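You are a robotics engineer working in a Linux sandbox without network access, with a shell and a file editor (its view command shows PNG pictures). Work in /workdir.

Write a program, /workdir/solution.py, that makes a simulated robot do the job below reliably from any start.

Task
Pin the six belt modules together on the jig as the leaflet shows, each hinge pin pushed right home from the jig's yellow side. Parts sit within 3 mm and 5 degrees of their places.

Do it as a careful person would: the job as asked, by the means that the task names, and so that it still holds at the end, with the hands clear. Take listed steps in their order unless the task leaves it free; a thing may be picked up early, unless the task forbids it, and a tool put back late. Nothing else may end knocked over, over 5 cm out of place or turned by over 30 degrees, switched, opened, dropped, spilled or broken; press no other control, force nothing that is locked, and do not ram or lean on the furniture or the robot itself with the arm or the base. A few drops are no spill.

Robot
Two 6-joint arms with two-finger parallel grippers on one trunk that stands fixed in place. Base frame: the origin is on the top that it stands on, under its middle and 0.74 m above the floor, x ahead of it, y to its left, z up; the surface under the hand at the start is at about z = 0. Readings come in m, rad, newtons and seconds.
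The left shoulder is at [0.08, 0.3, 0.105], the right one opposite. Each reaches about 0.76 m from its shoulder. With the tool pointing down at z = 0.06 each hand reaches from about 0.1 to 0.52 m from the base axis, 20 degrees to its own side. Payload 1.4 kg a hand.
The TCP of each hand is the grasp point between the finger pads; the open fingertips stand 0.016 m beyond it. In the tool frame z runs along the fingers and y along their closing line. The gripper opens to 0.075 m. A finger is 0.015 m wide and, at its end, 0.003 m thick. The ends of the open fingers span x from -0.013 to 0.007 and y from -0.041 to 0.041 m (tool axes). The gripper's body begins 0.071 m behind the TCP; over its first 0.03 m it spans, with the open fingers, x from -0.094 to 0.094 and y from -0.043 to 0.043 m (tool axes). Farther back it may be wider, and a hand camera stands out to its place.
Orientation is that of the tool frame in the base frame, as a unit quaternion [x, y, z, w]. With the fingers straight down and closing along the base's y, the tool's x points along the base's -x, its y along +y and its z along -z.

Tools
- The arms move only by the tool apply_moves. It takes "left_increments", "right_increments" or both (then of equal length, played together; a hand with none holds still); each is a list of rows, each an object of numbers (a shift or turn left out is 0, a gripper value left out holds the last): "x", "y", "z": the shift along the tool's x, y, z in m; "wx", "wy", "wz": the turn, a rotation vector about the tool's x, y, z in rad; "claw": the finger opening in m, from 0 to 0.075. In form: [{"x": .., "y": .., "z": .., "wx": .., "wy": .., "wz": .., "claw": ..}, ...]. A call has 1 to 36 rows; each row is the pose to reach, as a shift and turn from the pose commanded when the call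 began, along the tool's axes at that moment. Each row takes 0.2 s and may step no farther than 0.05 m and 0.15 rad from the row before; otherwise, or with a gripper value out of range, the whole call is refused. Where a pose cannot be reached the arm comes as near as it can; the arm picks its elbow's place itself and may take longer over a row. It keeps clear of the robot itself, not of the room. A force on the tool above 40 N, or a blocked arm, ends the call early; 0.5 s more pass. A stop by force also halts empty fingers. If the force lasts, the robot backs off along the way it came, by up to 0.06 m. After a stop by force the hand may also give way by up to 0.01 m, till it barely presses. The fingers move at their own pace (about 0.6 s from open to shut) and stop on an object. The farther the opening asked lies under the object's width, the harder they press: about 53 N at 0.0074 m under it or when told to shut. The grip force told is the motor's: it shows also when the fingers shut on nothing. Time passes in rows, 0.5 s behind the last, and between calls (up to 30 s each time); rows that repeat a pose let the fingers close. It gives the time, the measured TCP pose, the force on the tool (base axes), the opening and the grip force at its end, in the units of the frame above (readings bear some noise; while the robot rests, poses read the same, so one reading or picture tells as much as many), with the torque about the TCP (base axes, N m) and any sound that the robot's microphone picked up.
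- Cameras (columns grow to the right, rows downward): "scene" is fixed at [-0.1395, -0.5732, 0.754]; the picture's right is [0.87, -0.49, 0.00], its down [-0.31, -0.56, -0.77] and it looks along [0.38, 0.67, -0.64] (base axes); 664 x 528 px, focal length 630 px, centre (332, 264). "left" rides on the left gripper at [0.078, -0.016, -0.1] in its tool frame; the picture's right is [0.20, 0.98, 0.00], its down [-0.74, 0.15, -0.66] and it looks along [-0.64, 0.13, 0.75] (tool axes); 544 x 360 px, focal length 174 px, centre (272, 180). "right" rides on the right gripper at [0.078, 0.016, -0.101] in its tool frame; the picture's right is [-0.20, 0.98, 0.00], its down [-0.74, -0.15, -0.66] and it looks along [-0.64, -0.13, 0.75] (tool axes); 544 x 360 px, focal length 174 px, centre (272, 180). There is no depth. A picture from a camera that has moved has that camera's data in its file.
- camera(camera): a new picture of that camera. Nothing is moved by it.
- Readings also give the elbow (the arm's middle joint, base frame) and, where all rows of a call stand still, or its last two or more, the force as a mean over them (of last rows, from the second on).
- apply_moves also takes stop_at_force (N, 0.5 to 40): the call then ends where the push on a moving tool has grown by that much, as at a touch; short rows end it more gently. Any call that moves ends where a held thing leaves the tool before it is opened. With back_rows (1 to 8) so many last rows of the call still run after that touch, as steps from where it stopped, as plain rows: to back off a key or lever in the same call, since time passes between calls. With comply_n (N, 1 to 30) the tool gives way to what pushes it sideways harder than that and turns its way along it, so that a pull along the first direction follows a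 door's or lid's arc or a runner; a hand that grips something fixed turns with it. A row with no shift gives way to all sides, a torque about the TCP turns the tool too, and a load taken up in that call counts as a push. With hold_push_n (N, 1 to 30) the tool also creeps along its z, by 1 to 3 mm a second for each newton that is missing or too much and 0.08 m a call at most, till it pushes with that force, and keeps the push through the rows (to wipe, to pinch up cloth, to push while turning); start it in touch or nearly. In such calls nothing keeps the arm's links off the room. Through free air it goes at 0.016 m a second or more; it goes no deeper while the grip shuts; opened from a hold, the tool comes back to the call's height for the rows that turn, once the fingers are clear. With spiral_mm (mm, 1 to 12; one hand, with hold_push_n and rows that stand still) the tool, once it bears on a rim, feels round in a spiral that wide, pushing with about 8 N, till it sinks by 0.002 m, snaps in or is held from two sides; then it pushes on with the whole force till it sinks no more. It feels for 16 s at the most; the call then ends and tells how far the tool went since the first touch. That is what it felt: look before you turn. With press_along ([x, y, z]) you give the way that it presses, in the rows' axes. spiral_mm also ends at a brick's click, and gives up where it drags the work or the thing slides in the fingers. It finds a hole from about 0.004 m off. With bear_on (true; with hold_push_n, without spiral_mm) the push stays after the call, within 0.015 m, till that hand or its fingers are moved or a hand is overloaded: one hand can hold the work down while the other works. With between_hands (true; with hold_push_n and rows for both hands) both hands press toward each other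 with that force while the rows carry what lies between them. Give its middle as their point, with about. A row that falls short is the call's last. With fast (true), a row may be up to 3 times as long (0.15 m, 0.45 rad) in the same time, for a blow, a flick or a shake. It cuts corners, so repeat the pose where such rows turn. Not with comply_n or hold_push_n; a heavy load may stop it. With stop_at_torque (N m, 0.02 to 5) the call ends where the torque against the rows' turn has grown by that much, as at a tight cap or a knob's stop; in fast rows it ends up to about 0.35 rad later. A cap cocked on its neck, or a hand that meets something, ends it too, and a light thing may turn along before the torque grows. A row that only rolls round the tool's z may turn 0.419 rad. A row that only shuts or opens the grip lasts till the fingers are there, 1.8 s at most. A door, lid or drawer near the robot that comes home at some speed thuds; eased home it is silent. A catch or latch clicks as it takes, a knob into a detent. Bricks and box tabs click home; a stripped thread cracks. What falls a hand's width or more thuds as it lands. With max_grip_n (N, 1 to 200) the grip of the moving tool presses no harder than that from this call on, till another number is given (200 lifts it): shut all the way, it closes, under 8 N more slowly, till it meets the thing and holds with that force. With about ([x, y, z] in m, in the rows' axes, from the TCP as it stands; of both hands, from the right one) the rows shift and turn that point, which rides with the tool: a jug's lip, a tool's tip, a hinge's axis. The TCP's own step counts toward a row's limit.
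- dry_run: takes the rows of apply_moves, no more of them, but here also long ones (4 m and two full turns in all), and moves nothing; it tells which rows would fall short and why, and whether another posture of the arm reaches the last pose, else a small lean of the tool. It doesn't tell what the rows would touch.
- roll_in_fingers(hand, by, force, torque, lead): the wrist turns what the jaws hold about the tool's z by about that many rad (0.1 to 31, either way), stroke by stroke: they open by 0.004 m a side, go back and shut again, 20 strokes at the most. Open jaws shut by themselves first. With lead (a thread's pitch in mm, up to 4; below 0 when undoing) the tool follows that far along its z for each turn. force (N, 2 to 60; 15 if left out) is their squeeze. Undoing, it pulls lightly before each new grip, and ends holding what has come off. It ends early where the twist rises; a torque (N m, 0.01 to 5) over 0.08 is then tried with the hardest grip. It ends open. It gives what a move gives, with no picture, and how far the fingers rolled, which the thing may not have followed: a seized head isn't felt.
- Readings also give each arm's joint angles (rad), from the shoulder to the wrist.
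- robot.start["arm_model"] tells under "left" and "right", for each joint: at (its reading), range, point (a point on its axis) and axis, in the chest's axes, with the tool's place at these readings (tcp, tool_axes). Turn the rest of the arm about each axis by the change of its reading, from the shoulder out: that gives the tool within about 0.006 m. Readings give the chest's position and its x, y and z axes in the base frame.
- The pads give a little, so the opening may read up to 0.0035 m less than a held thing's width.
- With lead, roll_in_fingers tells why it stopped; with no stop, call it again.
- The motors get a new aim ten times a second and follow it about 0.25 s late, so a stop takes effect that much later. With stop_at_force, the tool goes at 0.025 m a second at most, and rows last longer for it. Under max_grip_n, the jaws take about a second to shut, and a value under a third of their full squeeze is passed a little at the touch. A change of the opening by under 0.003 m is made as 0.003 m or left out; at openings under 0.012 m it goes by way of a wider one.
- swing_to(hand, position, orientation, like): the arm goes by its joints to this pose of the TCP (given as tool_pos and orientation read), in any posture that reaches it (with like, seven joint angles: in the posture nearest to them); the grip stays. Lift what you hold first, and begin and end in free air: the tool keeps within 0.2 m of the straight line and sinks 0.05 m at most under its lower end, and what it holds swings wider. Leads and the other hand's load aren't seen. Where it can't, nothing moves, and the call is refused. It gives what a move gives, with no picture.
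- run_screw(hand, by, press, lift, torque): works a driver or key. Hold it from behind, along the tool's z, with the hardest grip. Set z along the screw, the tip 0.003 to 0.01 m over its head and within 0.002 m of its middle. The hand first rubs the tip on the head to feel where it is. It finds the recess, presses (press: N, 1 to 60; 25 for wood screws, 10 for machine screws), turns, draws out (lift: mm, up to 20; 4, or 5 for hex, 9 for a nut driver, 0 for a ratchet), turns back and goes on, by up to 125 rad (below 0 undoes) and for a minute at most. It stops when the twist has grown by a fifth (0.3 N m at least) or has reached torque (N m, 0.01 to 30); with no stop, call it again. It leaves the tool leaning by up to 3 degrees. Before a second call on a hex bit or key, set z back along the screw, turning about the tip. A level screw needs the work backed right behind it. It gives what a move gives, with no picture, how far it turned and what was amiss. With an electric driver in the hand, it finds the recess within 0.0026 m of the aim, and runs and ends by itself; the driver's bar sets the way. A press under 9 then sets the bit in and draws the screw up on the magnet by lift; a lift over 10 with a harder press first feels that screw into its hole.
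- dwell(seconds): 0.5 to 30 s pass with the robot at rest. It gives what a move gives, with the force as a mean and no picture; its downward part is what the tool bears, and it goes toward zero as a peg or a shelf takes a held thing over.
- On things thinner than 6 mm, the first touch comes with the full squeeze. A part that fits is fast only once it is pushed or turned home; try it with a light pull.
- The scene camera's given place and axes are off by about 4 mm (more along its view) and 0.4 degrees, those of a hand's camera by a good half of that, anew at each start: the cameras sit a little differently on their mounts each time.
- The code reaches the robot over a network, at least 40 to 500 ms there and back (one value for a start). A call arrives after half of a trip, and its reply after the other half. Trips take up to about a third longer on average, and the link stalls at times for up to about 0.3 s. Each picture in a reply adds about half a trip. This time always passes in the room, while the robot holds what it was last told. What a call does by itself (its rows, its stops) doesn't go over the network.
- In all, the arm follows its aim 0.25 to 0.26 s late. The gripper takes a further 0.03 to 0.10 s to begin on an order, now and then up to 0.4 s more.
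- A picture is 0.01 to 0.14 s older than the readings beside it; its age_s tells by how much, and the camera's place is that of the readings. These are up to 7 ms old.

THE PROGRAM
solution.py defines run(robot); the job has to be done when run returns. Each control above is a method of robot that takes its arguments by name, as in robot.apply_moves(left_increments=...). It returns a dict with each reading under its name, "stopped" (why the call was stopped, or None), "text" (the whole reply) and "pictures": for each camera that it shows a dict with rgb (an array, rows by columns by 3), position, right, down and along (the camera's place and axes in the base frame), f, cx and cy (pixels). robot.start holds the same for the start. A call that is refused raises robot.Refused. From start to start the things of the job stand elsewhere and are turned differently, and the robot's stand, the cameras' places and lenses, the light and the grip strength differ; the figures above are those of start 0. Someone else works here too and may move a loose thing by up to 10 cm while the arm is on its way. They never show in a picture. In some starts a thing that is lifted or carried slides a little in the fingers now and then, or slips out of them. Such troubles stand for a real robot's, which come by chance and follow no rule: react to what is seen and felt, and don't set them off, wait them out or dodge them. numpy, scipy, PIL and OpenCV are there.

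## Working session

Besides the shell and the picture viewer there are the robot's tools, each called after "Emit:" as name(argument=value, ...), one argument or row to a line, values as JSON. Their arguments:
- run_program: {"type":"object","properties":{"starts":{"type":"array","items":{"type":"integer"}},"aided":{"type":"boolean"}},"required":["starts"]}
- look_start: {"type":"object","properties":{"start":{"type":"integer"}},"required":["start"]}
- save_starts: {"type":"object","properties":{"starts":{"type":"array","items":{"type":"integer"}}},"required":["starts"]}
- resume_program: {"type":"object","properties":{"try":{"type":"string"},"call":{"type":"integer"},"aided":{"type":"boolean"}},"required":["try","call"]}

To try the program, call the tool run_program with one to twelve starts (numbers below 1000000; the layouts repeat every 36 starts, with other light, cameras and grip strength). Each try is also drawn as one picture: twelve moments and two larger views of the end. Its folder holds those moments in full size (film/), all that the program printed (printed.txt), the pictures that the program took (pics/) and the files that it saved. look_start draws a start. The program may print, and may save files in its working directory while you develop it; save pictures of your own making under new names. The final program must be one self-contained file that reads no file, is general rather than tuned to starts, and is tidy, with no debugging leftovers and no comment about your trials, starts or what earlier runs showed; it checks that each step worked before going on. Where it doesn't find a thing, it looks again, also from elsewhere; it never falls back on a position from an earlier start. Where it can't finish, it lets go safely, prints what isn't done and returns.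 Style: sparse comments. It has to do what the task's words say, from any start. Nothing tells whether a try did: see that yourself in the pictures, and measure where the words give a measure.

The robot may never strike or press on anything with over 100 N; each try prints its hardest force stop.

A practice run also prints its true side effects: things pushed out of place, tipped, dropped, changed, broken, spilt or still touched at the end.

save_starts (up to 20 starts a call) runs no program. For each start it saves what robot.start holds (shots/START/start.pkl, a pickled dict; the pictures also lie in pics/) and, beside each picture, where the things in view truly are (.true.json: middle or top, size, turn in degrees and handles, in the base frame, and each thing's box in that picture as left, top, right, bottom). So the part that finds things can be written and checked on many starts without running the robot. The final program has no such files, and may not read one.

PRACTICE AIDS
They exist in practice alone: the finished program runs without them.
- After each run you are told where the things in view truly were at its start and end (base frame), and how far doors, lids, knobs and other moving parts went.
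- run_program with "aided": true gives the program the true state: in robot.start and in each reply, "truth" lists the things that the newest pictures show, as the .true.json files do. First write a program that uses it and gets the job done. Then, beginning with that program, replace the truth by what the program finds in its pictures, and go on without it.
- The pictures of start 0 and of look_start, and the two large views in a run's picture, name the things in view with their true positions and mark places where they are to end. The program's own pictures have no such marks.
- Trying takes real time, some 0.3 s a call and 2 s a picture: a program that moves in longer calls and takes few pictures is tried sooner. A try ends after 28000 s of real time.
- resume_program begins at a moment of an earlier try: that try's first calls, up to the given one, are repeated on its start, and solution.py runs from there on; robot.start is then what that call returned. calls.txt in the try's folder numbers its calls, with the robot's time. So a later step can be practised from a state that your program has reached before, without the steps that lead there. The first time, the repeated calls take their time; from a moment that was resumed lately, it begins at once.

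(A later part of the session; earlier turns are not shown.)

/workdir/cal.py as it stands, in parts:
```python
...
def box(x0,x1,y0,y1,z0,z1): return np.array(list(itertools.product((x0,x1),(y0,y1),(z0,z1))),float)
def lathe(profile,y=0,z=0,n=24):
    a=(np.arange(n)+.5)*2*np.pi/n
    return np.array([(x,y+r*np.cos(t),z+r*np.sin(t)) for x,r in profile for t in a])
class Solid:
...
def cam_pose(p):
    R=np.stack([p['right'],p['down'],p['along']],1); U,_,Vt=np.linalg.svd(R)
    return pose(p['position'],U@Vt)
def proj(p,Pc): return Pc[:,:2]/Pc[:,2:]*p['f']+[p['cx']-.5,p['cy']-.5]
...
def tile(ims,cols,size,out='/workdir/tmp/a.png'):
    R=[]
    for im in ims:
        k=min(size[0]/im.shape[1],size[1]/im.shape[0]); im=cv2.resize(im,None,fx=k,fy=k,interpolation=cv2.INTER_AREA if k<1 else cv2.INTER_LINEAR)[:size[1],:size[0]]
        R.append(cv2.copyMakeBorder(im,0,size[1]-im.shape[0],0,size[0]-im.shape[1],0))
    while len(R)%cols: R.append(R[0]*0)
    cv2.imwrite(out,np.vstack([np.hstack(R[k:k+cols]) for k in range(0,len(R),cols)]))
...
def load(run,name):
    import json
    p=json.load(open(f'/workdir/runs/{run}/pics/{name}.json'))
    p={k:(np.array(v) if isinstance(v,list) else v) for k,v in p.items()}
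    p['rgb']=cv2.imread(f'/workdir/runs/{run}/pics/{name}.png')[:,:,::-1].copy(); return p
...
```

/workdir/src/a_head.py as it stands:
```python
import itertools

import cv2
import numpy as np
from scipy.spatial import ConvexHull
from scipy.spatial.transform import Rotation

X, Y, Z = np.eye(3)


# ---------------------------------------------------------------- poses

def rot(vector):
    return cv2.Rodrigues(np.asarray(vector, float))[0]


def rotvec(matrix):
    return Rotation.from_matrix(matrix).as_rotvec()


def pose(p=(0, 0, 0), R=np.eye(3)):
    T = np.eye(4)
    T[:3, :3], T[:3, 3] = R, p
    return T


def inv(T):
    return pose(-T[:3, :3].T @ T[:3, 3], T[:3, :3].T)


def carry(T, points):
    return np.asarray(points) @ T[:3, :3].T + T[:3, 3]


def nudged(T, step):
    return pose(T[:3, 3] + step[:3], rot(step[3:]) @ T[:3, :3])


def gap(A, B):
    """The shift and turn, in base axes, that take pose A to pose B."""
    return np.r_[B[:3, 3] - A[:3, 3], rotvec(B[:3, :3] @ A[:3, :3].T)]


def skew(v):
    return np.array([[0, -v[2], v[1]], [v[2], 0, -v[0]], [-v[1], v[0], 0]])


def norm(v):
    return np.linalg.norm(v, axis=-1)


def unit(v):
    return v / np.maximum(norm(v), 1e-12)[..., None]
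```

View /workdir/tmp/a.png

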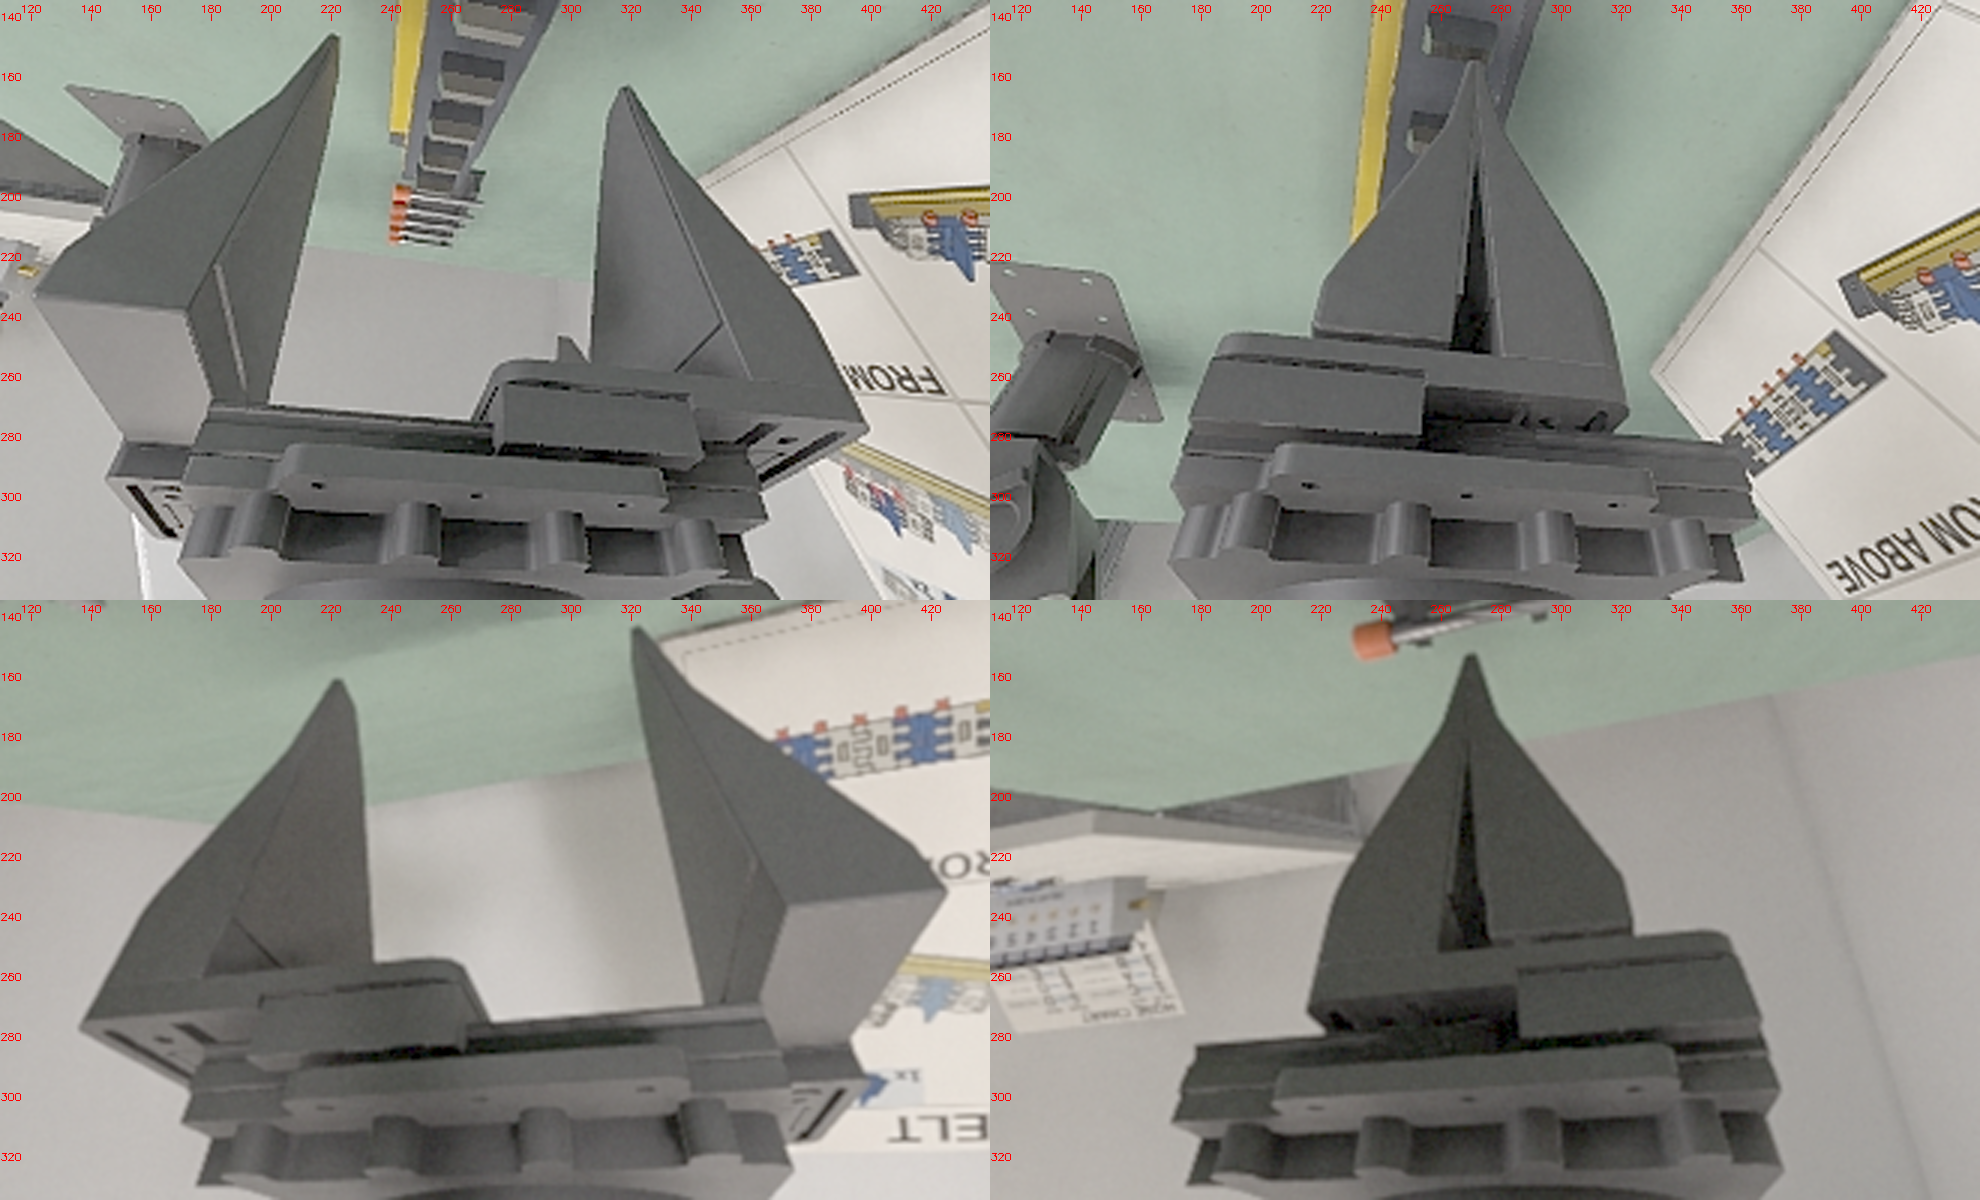

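```bash
cd /workdir; cat > tmp/c7.py <<'E'
exec(open('/workdir/cal.py').read())
ML=np.array([[0.2035, -0.7386, -0.6427, 0.0779], [0.9791, 0.1535, 0.1337, -0.016], [-0.0001, -0.6564, 0.7544, -0.101]])
def ray(u): return ML[:,:3]@[(u[0]-271.5)/173.9,(u[1]-179.5)/173.9,1]
def tri(uo,uc,s):
    A=0;b=0
    for u,dy in ((uo,s*.0375),(uc,0)):
        d=unit(ray(u)); Q=np.eye(3)-np.outer(d,d); A=A+Q; b=b+Q@(ML[:,3]-[0,dy,0])
    return np.linalg.solve(A,b)*1e3
def on(u,axis,val):
    d=ray(u); return (ML[:,3]+d*(val-ML[axis,3])/d[axis])*1e3
print('tipA',tri((221.3,146),(270,154.7),-1),'tipB',tri((318.3,163.7),(271.5,154.7),1))
print('kneeA',tri((203,165.3),(260.7,175.3),-1),'kneeB',tri((333.7,186.7),(280.7,176.3),1))
print('cornerA',tri((121,232.7),(218,243),-1),'innerA',tri((172.3,237),(263.7,246.3),-1))
print('B outer',tri((376.3,231.3),(314,228),1),tri((399.7,277.3),(322.3,272.3),1),'inner',tri((359.7,260.7),(276.3,252.7),1))
print('far edge B',on((312.3,173),1,.0375),on((306.7,255.3),1,.0375),on((308,215),1,.0375),'A',on((199,269.3),1,-.0375),on((222.5,155),1,-.0375),on((210,215),1,-.0375))
print('front edge B',on((318.3,163.7),1,.0375),on((335,200),1,.0375),on((359.7,260.7),1,.0375))
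E
python3 tmp/c7.py
```

```text
tipA [ 4.5  -1.92 14.54] tipB [ 7.3  -1.37  9.88]
kneeA [  3.94  -7.95 -11.22] kneeB [  7.08   4.75 -14.23]
cornerA [  6.27 -24.19 -63.11] innerA [  7.41  -4.79 -63.19]
B outer [  3.98  22.74 -46.67] [  5.96  20.98 -70.87] inner [ 10.41   0.05 -66.89]
far edge B [-6.96 37.5  15.51] [-45.99  37.5  -38.18] [-30.5   37.5  -11.43] A [-44.23 -37.5  -55.24] [ -0.32 -37.5   10.16] [-24.77 -37.5  -27.39]
front edge B [ 5.19 37.5  12.63] [  9.05  37.5  -29.89] [ 10.5   37.5  -66.87]
```

```bash
cd /workdir; cat > tmp/kin.py <<'E'
exec(open('/workdir/cal.py').read())
def rx(a): return rot([a,0,0])
def ry(a): return rot([0,a,0])
def rz(a): return rot([0,0,a])
def frames(q,s):
    """left-arm convention; s=-1 mirrors"""
    T=pose([.06,.3,0],rz(-q[0])); F=[T]
    T=T@pose([.02,0,.105],ry(q[1])); F.append(T)
    T=T@pose([0,0,.264],ry(q[2])); F.append(T)
    T=T@pose([-.06,0,.245],ry(q[3])); F.append(T)
    T=T@pose([0,0,.074],rx(-(q[4]-np.pi/2))); F.append(T)
    T=T@pose([0,0,.1663],rz(-q[5]))@pose([.044,0,0]); F.append(T)
    M=np.diag([1,s,1,1.])
    return [M@f@M for f in F]
def six(q): return np.delete(np.array(q,float),2)
E
cat > tmp/c8.py <<'E'
exec(open('/workdir/tmp/kin.py').read())
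log=pickle.load(open('runs/005_start13/log.pkl','rb'))
for tag,r in log[1::25]:
    if 'left_tool_pos' not in r: continue
    for h,s in (('left',1),('right',-1)):
        T=frames(six(r[h+'_joint angles']),s)[-1]
        print(h,gap(T,pose(r[h+'_tool_pos'],Rotation.from_quat(r[h+'_orientation']).as_matrix()))*1e3,end='')
    print()
def wire(im,p,T,V,col,sc,off):
    so=Solid(V,0); uv=(proj(p,carry(inv(cam_pose(p))@T,V))+.5-off)*sc
    for a,b,n1,n2 in so.E: cv2.line(im,tuple(uv[a].astype(int)),tuple(uv[b].astype(int)),col,1)
def cyl(r,z0,z1,x=0,y=0,axis=2,n=10):
    V=lathe([(z0,r),(z1,r)],n=n)
    V=V[:,[1,2,0]] if axis==2 else V[:,[1,0,2]] if axis==1 else V
    return V
ims=[]
for i,h,s in ((6,'right',-1),(24,'right',-1),(3,'right',-1),(8,'right',-1),(13,'right',-1),(1,'right',-1)):
    st=pickle.load(open(f'shots/{i}/start.pkl','rb')); p=st['pictures']['scene']; F=frames(six(st[h+'_joint angles']),s)
    c=proj(p,carry(inv(cam_pose(p))@F[5],[[0,0,-.1]]))[0]; d=carry(inv(cam_pose(p)),F[5][:3,3])[2]; hw=int(.19*p['f']/d)
    off=c.astype(int)-hw; sc=320/hw
    im=cv2.copyMakeBorder(((p['rgb'][:,:,::-1]/255.)**.5*255).astype(np.uint8),600,600,600,600,0)[off[1]+600:off[1]+600+2*hw,off[0]+600:off[0]+600+2*hw]
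    im=cv2.resize(im,(640,640),interpolation=cv2.INTER_CUBIC)
    wire(im,p,F[5],box(-.094,.006,-.043,.043,-.101,-.071),(0,0,255),sc,off)
    wire(im,p,F[5],box(.063,.093,.001,.031,-.116,-.086),(0,255,0),sc,off)
    wire(im,p,F[5],cyl(.03,-.14,-.1)+[-.044,0,0],(255,0,0),sc,off)
    wire(im,p,F[4],cyl(.03,-.035,.035,axis=0),(0,255,255),sc,off)
    wire(im,p,F[3],cyl(.03,-.035,.035,axis=1),(255,255,0),sc,off)
    ims.append(im)
tile(ims,3,(640,640))
E
python3 tmp/c8.py
```

```text
left [ 0.01  0.06  0.16 -2.33 -0.31  0.  ]right [-0.19  0.33  0.17  1.48 -0.45  2.06]
left [ 0.09 -0.08 -0.04 -0.98 -0.51 -0.8 ]right [-0.19  0.33  0.17  1.48 -0.45  2.06]
left [-0.05 -0.17  0.01 -1.54  0.63  0.21]right [-0.19  0.33  0.17  1.48 -0.45  2.06]
left [-0.19 -0.26  0.22 -0.77  0.85 -0.8 ]right [-0.19  0.33  0.17  1.48 -0.45  2.06]
left [-0.17 -0.27 -0.13  0.01 -0.1  -1.19]right [-0.19  0.13  0.17  1.45 -0.44  0.06]
left [ 0.32 -0.06 -0.23 -0.96 -0.3   1.  ]right [-0.01 -0.18  0.28  0.41  0.48 -0.9 ]
```

View /workdir/tmp/a.png

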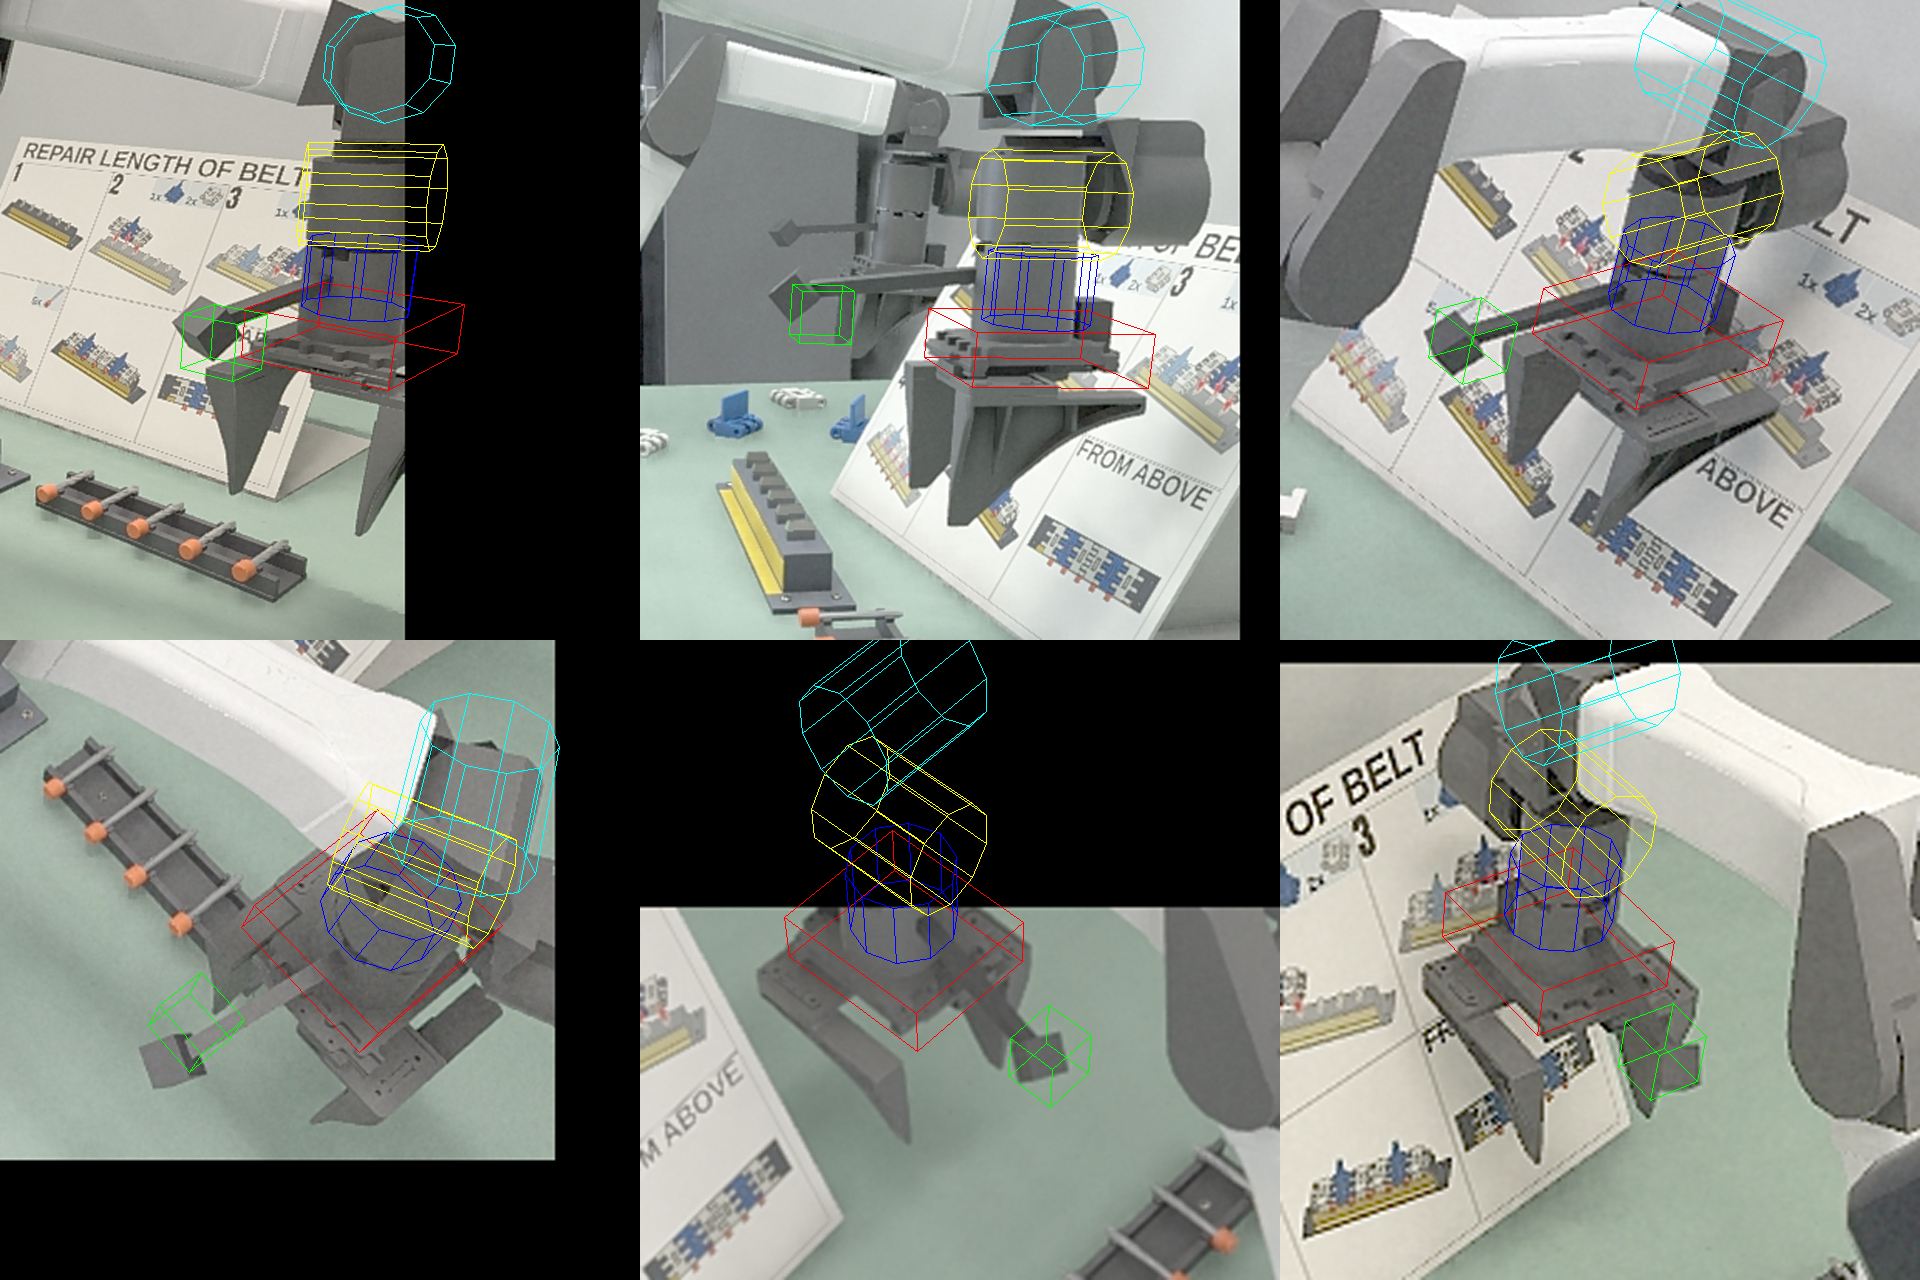

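```bash
cd /workdir; ls; ls src tmp runs; cat src/a_head.py; cat tmp/kin.py
```

```text
cal.py
pics
runs
shots
solution.py
src
start0
tmp
runs:
003_start1
004_start13
005_start13
005_start7

src:
a_head.py

tmp:
a.png
an1.py
b.png
c1.py
c2.py
c3.py
c4.py
c5.py
c6.py
c7.py
c8.py
jp.pkl
jv.pkl
kin.py
lay.py
lf.py
models.py
sheet.py
sheet0.png
sheet1.png
sheet2.png
sheet3.png
sheet4.png
sheet5.png
top.py
zoom.py
import itertools

import cv2
import numpy as np
from scipy.spatial import ConvexHull
from scipy.spatial.transform import Rotation

X, Y, Z = np.eye(3)


# ---------------------------------------------------------------- poses

def rot(vector):
    return cv2.Rodrigues(np.asarray(vector, float))[0]


def rotvec(matrix):
    return Rotation.from_matrix(matrix).as_rotvec()


def pose(p=(0, 0, 0), R=np.eye(3)):
    T = np.eye(4)
    T[:3, :3], T[:3, 3] = R, p
    return T


def inv(T):
    return pose(-T[:3, :3].T @ T[:3, 3], T[:3, :3].T)


def carry(T, points):
    return np.asarray(points) @ T[:3, :3].T + T[:3, 3]


def nudged(T, step):
    return pose(T[:3, 3] + step[:3], rot(step[3:]) @ T[:3, :3])


def gap(A, B):
    """The shift and turn, in base axes, that take pose A to pose B."""
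    return np.r_[B[:3, 3] - A[:3, 3], rotvec(B[:3, :3] @ A[:3, :3].T)]


def skew(v):
    return np.array([[0, -v[2], v[1]], [v[2], 0, -v[0]], [-v[1], v[0], 0]])


def norm(v):
    return np.linalg.norm(v, axis=-1)


def unit(v):
    return v / np.maximum(norm(v), 1e-12)[..., None]
exec(open('/workdir/cal.py').read())
def rx(a): return rot([a,0,0])
def ry(a): return rot([0,a,0])
def rz(a): return rot([0,0,a])
def frames(q,s):
    """left-arm convention; s=-1 mirrors"""
    T=pose([.06,.3,0],rz(-q[0])); F=[T]
    T=T@pose([.02,0,.105],ry(q[1])); F.append(T)
    T=T@pose([0,0,.264],ry(q[2])); F.append(T)
    T=T@pose([-.06,0,.245],ry(q[3])); F.append(T)
    T=T@pose([0,0,.074],rx(-(q[4]-np.pi/2))); F.append(T)
    T=T@pose([0,0,.1663],rz(-q[5]))@pose([.044,0,0]); F.append(T)
    M=np.diag([1,s,1,1.])
    return [M@f@M for f in F]
def six(q): return np.delete(np.array(q,float),2)
```

```bash
cd /workdir; cat cal.py; cat tmp/models.py; cat tmp/lay.py; cat solution.py
```

```text
# calibration tools: parametric wire models fitted to generic image edges
import pickle, sys
exec(open('/workdir/src/a_head.py').read())
np.set_printoptions(precision=2,suppress=True,linewidth=200)
def box(x0,x1,y0,y1,z0,z1): return np.array(list(itertools.product((x0,x1),(y0,y1),(z0,z1))),float)
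def lathe(profile,y=0,z=0,n=24):
    a=(np.arange(n)+.5)*2*np.pi/n
    return np.array([(x,y+r*np.cos(t),z+r*np.sin(t)) for x,r in profile for t in a])
class Solid:
    def __init__(s,V,mat,edges=True):
        s.V=V; s.mat=mat; h=ConvexHull(V); eq=h.equations
        s.planes=np.unique(np.round(eq,7),axis=0)
        E=[]
        for i,(sx,nb) in enumerate(zip(h.simplices,h.neighbors)):
            for k in range(3):
                j=nb[k]
                if j>i and eq[i,:3]@eq[j,:3]<0.9999:
                    a,b=np.delete(sx,k); E.append((a,b,eq[i,:3],eq[j,:3]))
        s.E=E if edges else []
class PM:
    """parametric model; samples keep (vertex a, vertex b, fraction) so they follow the parameters"""
    def __init__(s,fn,par,step=0.0015):
        s.fn=fn; s.par=par; parts=fn(par); s.solids=[Solid(*p) for p in parts]
        off=0; A=[];B=[];F=[];N1=[];N2=[];M=[]
        for so in s.solids:
            for a,b,n1,n2 in so.E:
                L=norm(so.V[a]-so.V[b]); n=max(1,int(round(L/(step if L<0.1 else 2*step))))
                if L<0.0005: continue
                for f in (np.arange(n)+.5)/n:
                    p=so.V[a]*(1-f)+so.V[b]*f
                    if any(o is not so and o.mat==so.mat and (o.planes[:,:3]@p+o.planes[:,3]).max()<1e-5 for o in s.solids): continue
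                    A.append(off+a);B.append(off+b);F.append(f);N1.append(n1);N2.append(n2);M.append(so.mat)
            off+=len(so.V)
        s.A,s.B,s.F,s.N1,s.N2,s.M=map(np.array,(A,B,F,N1,N2,M))
        s.P,s.T=s.pts(par)
    def pts(s,par):
        V=np.vstack([p[0] for p in s.fn(par)])
        return V[s.A]*(1-s.F[:,None])+V[s.B]*s.F[:,None], unit(V[s.B]-V[s.A])
    def hit(s,o,D):
        best=np.full(len(D),np.inf)
        for so in s.solids:
            den=D@so.planes[:,:3].T; num=-(so.planes[:,:3]@o+so.planes[:,3])
            with np.errstate(divide='ignore',invalid='ignore'): t=num/den
            t0=np.where(den<0,t,-np.inf).max(1); t1=np.where(den>0,t,np.inf).min(1)
            best=np.where((t0<t1-1e-4)&(t1>0),np.minimum(best,t0),best)
        return best
def cam_pose(p):
    R=np.stack([p['right'],p['down'],p['along']],1); U,_,Vt=np.linalg.svd(R)
    return pose(p['position'],U@Vt)
def proj(p,Pc): return Pc[:,:2]/Pc[:,2:]*p['f']+[p['cx']-.5,p['cy']-.5]
def visible(m,T,p,mask=None,crease=True,others=()):
    o=inv(T)[:3,3]; D=m.P-o; d=norm(D); D=D/d[:,None]
    f1=(m.N1*D).sum(1)<0; f2=(m.N2*D).sum(1)<0
    sharp=(m.N1*m.N2).sum(1)<0.93
    Pc=carry(T,m.P); uv=proj(p,Pc); H,W=p['rgb'].shape[:2]
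    ok=((f1!=f2)|(f1&f2&sharp&crease))&(Pc[:,2]>0.02)&(uv[:,0]>3)&(uv[:,0]<W-4)&(uv[:,1]>3)&(uv[:,1]<H-4)
    i=np.flatnonzero(ok)
    i=i[m.hit(o,D[i])>d[i]-0.0008]
    for m2,T2 in others:
        i=i[m2.hit(inv(T2)[:3,3],unit(Pc[i])@T2[:3,:3])>d[i]]
    if mask is not None: i=i[~mask[uv[i,1].astype(int),uv[i,0].astype(int)]]
    return i
def feat(p):
    if 'feat' not in p:
        im=np.sqrt(p['rgb'].astype(np.float32)/255)
        l=im@np.float32([.3,.59,.11])
        p['feat']=np.dstack([l,(im[...,0]-l)*1.0,(im[...,2]-l)*1.0])
    return p['feat']
def search(p,uv,n,rng):
    s=np.arange(-rng-1,rng+1.01,.5); t=np.stack([-n[:,1],n[:,0]],1); pr=0
    for k in (-.8,0,.8):
        q=(uv[:,None]+s[None,:,None]*n[:,None]+k*t[:,None]).astype(np.float32)
        pr=pr+cv2.remap(feat(p),q[...,0],q[...,1],cv2.INTER_LINEAR,borderMode=cv2.BORDER_REPLICATE)/3
    g=norm(pr[:,3:]-pr[:,:-3]); sg=(s[3:]+s[:-3])/2
    pk=(g[:,1:-1]>=g[:,:-2])&(g[:,1:-1]>g[:,2:])
    sc=np.where(pk,np.minimum(g[:,1:-1],.12)*np.exp(-.5*(sg[1:-1]/(rng*.6))**2),0)
    k=sc.argmax(1)+1; r=np.arange(len(k))
    a,b,c=g[r,k-1],g[r,k],g[r,k+1]
    off=sg[k]+.25*(a-c)/np.minimum(a-2*b+c,-1e-6)
    return off,np.clip((b-.025)/.06,0,1)*(sc.max(1)>0)
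def measure(m,T,p,rng,mask,crease=True,others=()):
    i=visible(m,T,p,mask,crease,others)
    if len(i)==0: return i,np.zeros((0,2)),np.zeros((0,2)),np.zeros(0)
    Pc=carry(T,m.P[i]); uv=proj(p,Pc); t=unit(proj(p,Pc+1e-4*m.T[i]@T[:3,:3].T)-uv); n=np.stack([t[:,1],-t[:,0]],1)
    off,w=search(p,uv,n,rng)
    return i,uv+off[:,None]*n,n,w
def jac(p,T,P,n):
    Pc=carry(T,P); z=Pc[:,2]
    g=np.stack([n[:,0],n[:,1],-(n*Pc[:,:2]).sum(1)/z],1)*(p['f']/z)[:,None]
    return np.hstack([g,np.cross(Pc-T[:3,3],g)])
def fit(m,T,p,rngs,mask=None,crease=True,others=(),damp=(0.02,0.1)):
    for rng in rngs:
        i,tg,n,w=measure(m,T,p,rng,mask,crease,others)
        for _ in range(3):
            r=((tg-proj(p,carry(T,m.P[i])))*n).sum(1); J=jac(p,T,m.P[i],n)
            ww=w/(1+(r/max(.4,rng*.3))**2)
            T=nudged(T,np.linalg.solve(J.T@(J*ww[:,None])+np.diag(np.repeat(1/np.array(damp)**2,3)),J.T@(ww*r)))
    return T,(w*(abs(r)<.7)).sum()/max(len(i),1)
def draw(p,items,sc=4,mask=None,crop=True,gam=.6):
    im=((p['rgb'][:,:,::-1]/255.)**gam*255).astype(np.uint8)
    im=cv2.resize(im,None,fx=sc,fy=sc,interpolation=cv2.INTER_CUBIC); U=[]
    for m,T in items:
        i=visible(m,T,p,mask); uv=(proj(p,carry(T,m.P[i]))+.5)*sc-.5; U.append(uv)
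        for u in uv: cv2.circle(im,tuple(np.round(u).astype(int)),1,(255,0,255),-1)
    if crop:
        U=np.vstack(U); a=np.maximum(U.min(0).astype(int)-20,0); b=U.max(0).astype(int)+20
        im=im[a[1]:b[1],a[0]:b[0]]
    return im
def tile(ims,cols,size,out='/workdir/tmp/a.png'):
    R=[]
    for im in ims:
        k=min(size[0]/im.shape[1],size[1]/im.shape[0]); im=cv2.resize(im,None,fx=k,fy=k,interpolation=cv2.INTER_AREA if k<1 else cv2.INTER_LINEAR)[:size[1],:size[0]]
        R.append(cv2.copyMakeBorder(im,0,size[1]-im.shape[0],0,size[0]-im.shape[1],0))
    while len(R)%cols: R.append(R[0]*0)
    cv2.imwrite(out,np.vstack([np.hstack(R[k:k+cols]) for k in range(0,len(R),cols)]))
def bundle(fn,par,free,views,iters=4,rng=2,step=0.0015,prior=0.002):
    """views: list of [p,T,mask]"""
    par=dict(par)
    for it in range(iters):
        m=PM(fn,par,step); D=[]
        for k in free:
            q=dict(par); q[k]+=0.01; D.append((m.pts(q)[0]-m.P)/0.01)
        H=np.eye(len(free))/(prior*1e3)**2; b=np.zeros(len(free)); tot=[]
        for v in views:
            p,T,mask=v[:3]; T,s=fit(m,T,p,[rng,1.5],mask); v[1]=T; tot.append(s)
            i,tg,n,w=measure(m,T,p,rng,mask)
            r=((tg-proj(p,carry(T,m.P[i])))*n).sum(1); J=jac(p,T,m.P[i],n)
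            K=np.stack([(J[:,:3]*(d[i]@T[:3,:3].T)).sum(1) for d in D],1)
            ww=w/(1+(r/.6)**2)
            A=J.T@(J*ww[:,None])+np.eye(6); Bm=J.T@(K*ww[:,None])
            H+=K.T@(K*ww[:,None])-Bm.T@np.linalg.solve(A,Bm); b+=K.T@(ww*r)-Bm.T@np.linalg.solve(A,J.T@(ww*r))
        d=np.linalg.solve(H,b)
        for k,x in zip(free,d): par[k]+=x
    print('score',np.array(tot)); print({k:(round(float(par[k]),2),round(float(s),2)) for k,s in zip(free,np.sqrt(np.diag(np.linalg.inv(H))))})
    return par
def load(run,name):
    import json
    p=json.load(open(f'/workdir/runs/{run}/pics/{name}.json'))
    p={k:(np.array(v) if isinstance(v,list) else v) for k,v in p.items()}
    p['rgb']=cv2.imread(f'/workdir/runs/{run}/pics/{name}.png')[:,:,::-1].copy(); return p
RNG=np.random.default_rng(0)
def multi(m,T,p,mk,sig,n=12,crease=True,rngs=(5,4,3,2,1.5),others=()):
    best=(-1,T)
    for k in range(n):
        B=T if k<n*.6 else best[1]; f=1 if k<n*.6 else .3
        T0=nudged(B,np.r_[RNG.normal(size=3)*sig[0]*f,0,0,0]) if k else T
        if k: T0=pose(R=rot(RNG.normal(size=3)*sig[1]*f))@T0
        T1,s=fit(m,T0,p,rngs,mk,crease,others,damp=(sig[0],max(sig[1],.002)))
        if s>best[0]: best=(s,T1)
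    return best[1],best[0]
exec(open('/workdir/cal.py').read())
JP=dict(px=30,py=150,pz=5,bx=18,by=125,bz=35.5,sx0=-30,sy=125,fz0=6.5,fz1=30,fy=125,gx=10.5,gy=4.5,gz=43,tx=8.7,ty=2.7,tz=49.5,pitch=38)
def jig(q):
    g=lambda *k:[q[a]*1e-3 if a[0]!='-' else -q[a[1:]]*1e-3 for a in k]
    S=[(box(*g('-px','px','-py','py'),0,*g('pz')),0),(box(*g('-bx','bx','-by','by','pz','bz')),0),
       (box(*g('sx0','-bx','-sy','sy','pz'),q['pz']*1e-3+.0002),1),(box(-q['bx']*1e-3-.0002,*g('-bx','-fy','fy','fz0','fz1')),1)]
    for k in range(6):
        c=np.array([0,(k-2.5)*q['pitch'],0])*1e-3
        S.append((np.vstack([box(*g('-gx','gx','-gy','gy','bz','gz')),box(*g('-tx','tx','-ty','ty','tz','tz'))[::2]])+c,2))
    return S
MP=dict(lx=27.5,by=9.5,h=8,sx=11,sy=5,k0=23.7,kp=19,kw=3.8,r=8,ky=19,nz=7,ch=.6,fx=27,fy=2,fz=36,hr=3.2)
def module(q,fin=False):
    q={k:v*1e-3 for k,v in q.items()}; S=[]
    for s in (1,-1):
        F=np.array([s,s,1])
        S+=[(box(q['sx'],q['lx'],-q['by'],q['by'],-q['h'],q['h'])*F,0),(box(-q['sx'],q['sx'],q['sy'],q['by'],-q['h'],q['h'])*F,0)]
        for k in range(3):
            x=q['k0']-k*q['kp']; w=q['kw']; r=q['r']; c=q['ch']
            S.append((lathe([(x-w,r-c),(x-w+c,r),(x+w-c,r),(x+w,r-c)],q['ky'],n=20)*F,0))
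            S.append((box(x-w,x+w,q['by'],q['ky'],-q['nz'],q['nz'])*F,0,False))
    if fin: S.append((box(-q['fx'],q['fx'],-q['fy'],q['fy'],q['h'],q['fz']),0))
    return S
def flight(q): return module(q,True)
def grip_mask(run,names):
    st=np.stack([load(run,n)['rgb'].astype(float).max(2) for n in names])
    m=(np.percentile(st,85,axis=0)<95); m[:130]=0
    return cv2.dilate(cv2.morphologyEx(m.astype(np.uint8),cv2.MORPH_CLOSE,np.ones((9,9))),np.ones((7,7)))>0
L=['202_left','204_left','206_left','208_left','210_left','213_left','216_left']; Rr=['219_right','221_right','224_right','226_right','228_right','230_right','232_right','234_right','237_right']
masks={'l':grip_mask('005_start13',L),'r':grip_mask('005_start13',Rr)}
JP.update(px=29.6,py=149.7,pz=5.1,bx=17.9,by=124.6,bz=35.2,sx0=-29.6,sy=125,fz0=5.7,fz1=29.5,fy=125,gz=43.2,tz=49.4)
MP.update(by=10.2,h=7.9,k0=23.3,kp=18.65,kw=4.2,r=7.8,ky=19.1,fx=26.8,fy=2.3,fz=35.9,nz=7.5)
RP=dict(ax=24,ay=108,az=3,rx=18,rz=18,x0=-34,x1=-24,x2=30,x3=34,hr=6,sr=2.7,tr=1.2,pz=21,y0=86,y1=41,y2=0,y3=-45,y4=-86,rc=0)
def rack(q):
    q={k:v*1e-3 for k,v in q.items()}; c=np.array([q['rc'],0,0])
    S=[(box(-q['ax'],q['ax'],-q['ay'],q['ay'],0,q['az'])+c,0),(box(-q['ax'],-q['rx'],-q['ay'],q['ay'],q['az'],q['rz'])+c,0),(box(q['rx'],q['ax'],-q['ay'],q['ay'],q['az'],q['rz'])+c,0)]
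    for k in range(5):
        y=q['y%d'%k]
        S+=[(lathe([(q['x0'],q['hr']),(q['x1'],q['hr'])],y,q['pz']),1),(lathe([(q['x1'],q['sr']),(q['x2'],q['sr']),(q['x3'],q['tr'])],y,q['pz'],n=16),2)]
    return S
import pickle, numpy as np, cv2, json
for i in range(36):
    T={}
    for c in ['scene','left','right']:
        for x in json.load(open(f'shots/{i}/pics/000_{c}.true.json'))['things']:
            T[(x['name'],tuple(x['centre']))]=x
    T=list(T.values())
    pins=sorted([x for x in T if x['name']=='hinge pin'],key=lambda x:-x['centre'][1])
    lf=[(x['centre'][:2],x['yaw']) for x in T if x['name']=='leaflet']
    print(i,'pin',pins[0]['centre'][:2],pins[-1]['centre'][:2],pins[0]['yaw'],len(pins),'lf',lf, ' '.join(f"{x['name'][0]}({x['centre'][0]:.2f},{x['centre'][1]:.2f})" for x in T if 'module' in x['name']))
import numpy as np, time, pickle
from scipy.spatial.transform import Rotation as Rot

DOWN = np.diag([-1., 1., -1.])
def Rz(a): return Rot.from_rotvec([0,0,a]).as_matrix()
def Ry(a): return Rot.from_rotvec([0,a,0]).as_matrix()
def Rx(a): return Rot.from_rotvec([a,0,0]).as_matrix()

def run(robot):
    log=[('start',robot.start)]
    def rec(tag,r):
        r=dict(r); r.pop('truth',None)
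        log.append((tag,r)); return r
    def swing(h,p,R,tag,cam=True):
        try:
            r=rec(('swing',h,p,R),robot.swing_to(hand=h,position=list(map(float,p)),orientation=list(map(float,Rot.from_matrix(R).as_quat()))))
        except robot.Refused as e:
            print('refused',tag,e); return
        if cam: rec(('cam',h,tag),robot.camera(camera=h))
        return r
    def step(h,cam=False,**k):
        r=rec(('step',h,k),robot.apply_moves(**{h+'_increments':[k]}))
        if cam: rec(('cam',h,'step'),robot.camera(camera=h))
        return r
    t0=time.time()
    swing('left',[0.30,0.2,0.12],DOWN,'a',False)
    swing('left',[0.255,0.0,0.08],Rz(-np.pi/2)@DOWN,'jig')
    step('left',x=0); step('left',x=0)
    for ax in 'xyz':
        for s,n in ((1,6),(-1,12),(1,6)):
            for i in range(n): step('left',cam=(i%3==2),**{ax:0.0015*s})
    for ax in ('wx','wy','wz'):
        for s,n in ((1,4),(-1,8),(1,4)):
            for i in range(n): step('left',cam=(i%4==3),**{ax:0.012*s})
    print(time.time()-t0)
    for w in (0.06,0.054,0.04,0.025,0.012,0.0,0.075):
        step('left',True,claw=w)
    for p,R in (([0.255,-0.06,0.07],Rz(-np.pi/2)@DOWN),([0.255,0.05,0.06],Rz(-np.pi/2)@DOWN),([0.2,0.0,0.06],DOWN),([0.17,0.0,0.045],DOWN),([0.24,0.03,0.07],Ry(-0.5)@DOWN),([0.26,0.03,0.07],Ry(0.5)@DOWN),([0.255,0.0,0.08],Rx(-0.5)@Rz(-np.pi/2)@DOWN)):
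        swing('left',p,R,'view')
    swing('left',[0.30,0.25,0.13],DOWN,'a',False)
    for p,R in (([0.3,-0.3,0.1],DOWN),([0.255,-0.1,0.08],Rz(np.pi/2)@DOWN),([0.255,-0.15,0.06],Rz(np.pi/2)@DOWN),([0.2,-0.1,0.06],DOWN),([0.17,-0.12,0.045],DOWN),([0.24,-0.12,0.07],Ry(-0.5)@DOWN),([0.26,-0.12,0.07],Ry(0.5)@DOWN),([0.3,-0.22,0.06],DOWN),([0.25,-0.3,0.055],Ry(0.5)@DOWN),([0.33,-0.3,0.055],Ry(-0.6)@DOWN),([0.27,-0.4,0.06],Rx(-0.6)@Rz(-np.pi/2)@DOWN)):
        swing('right',p,R,'view')
    for w in (0.054,0.025,0.012,0.0,0.075):
        step('right',True,claw=w)
    print(time.time()-t0)
    pickle.dump(log,open('log.pkl','wb'))
```

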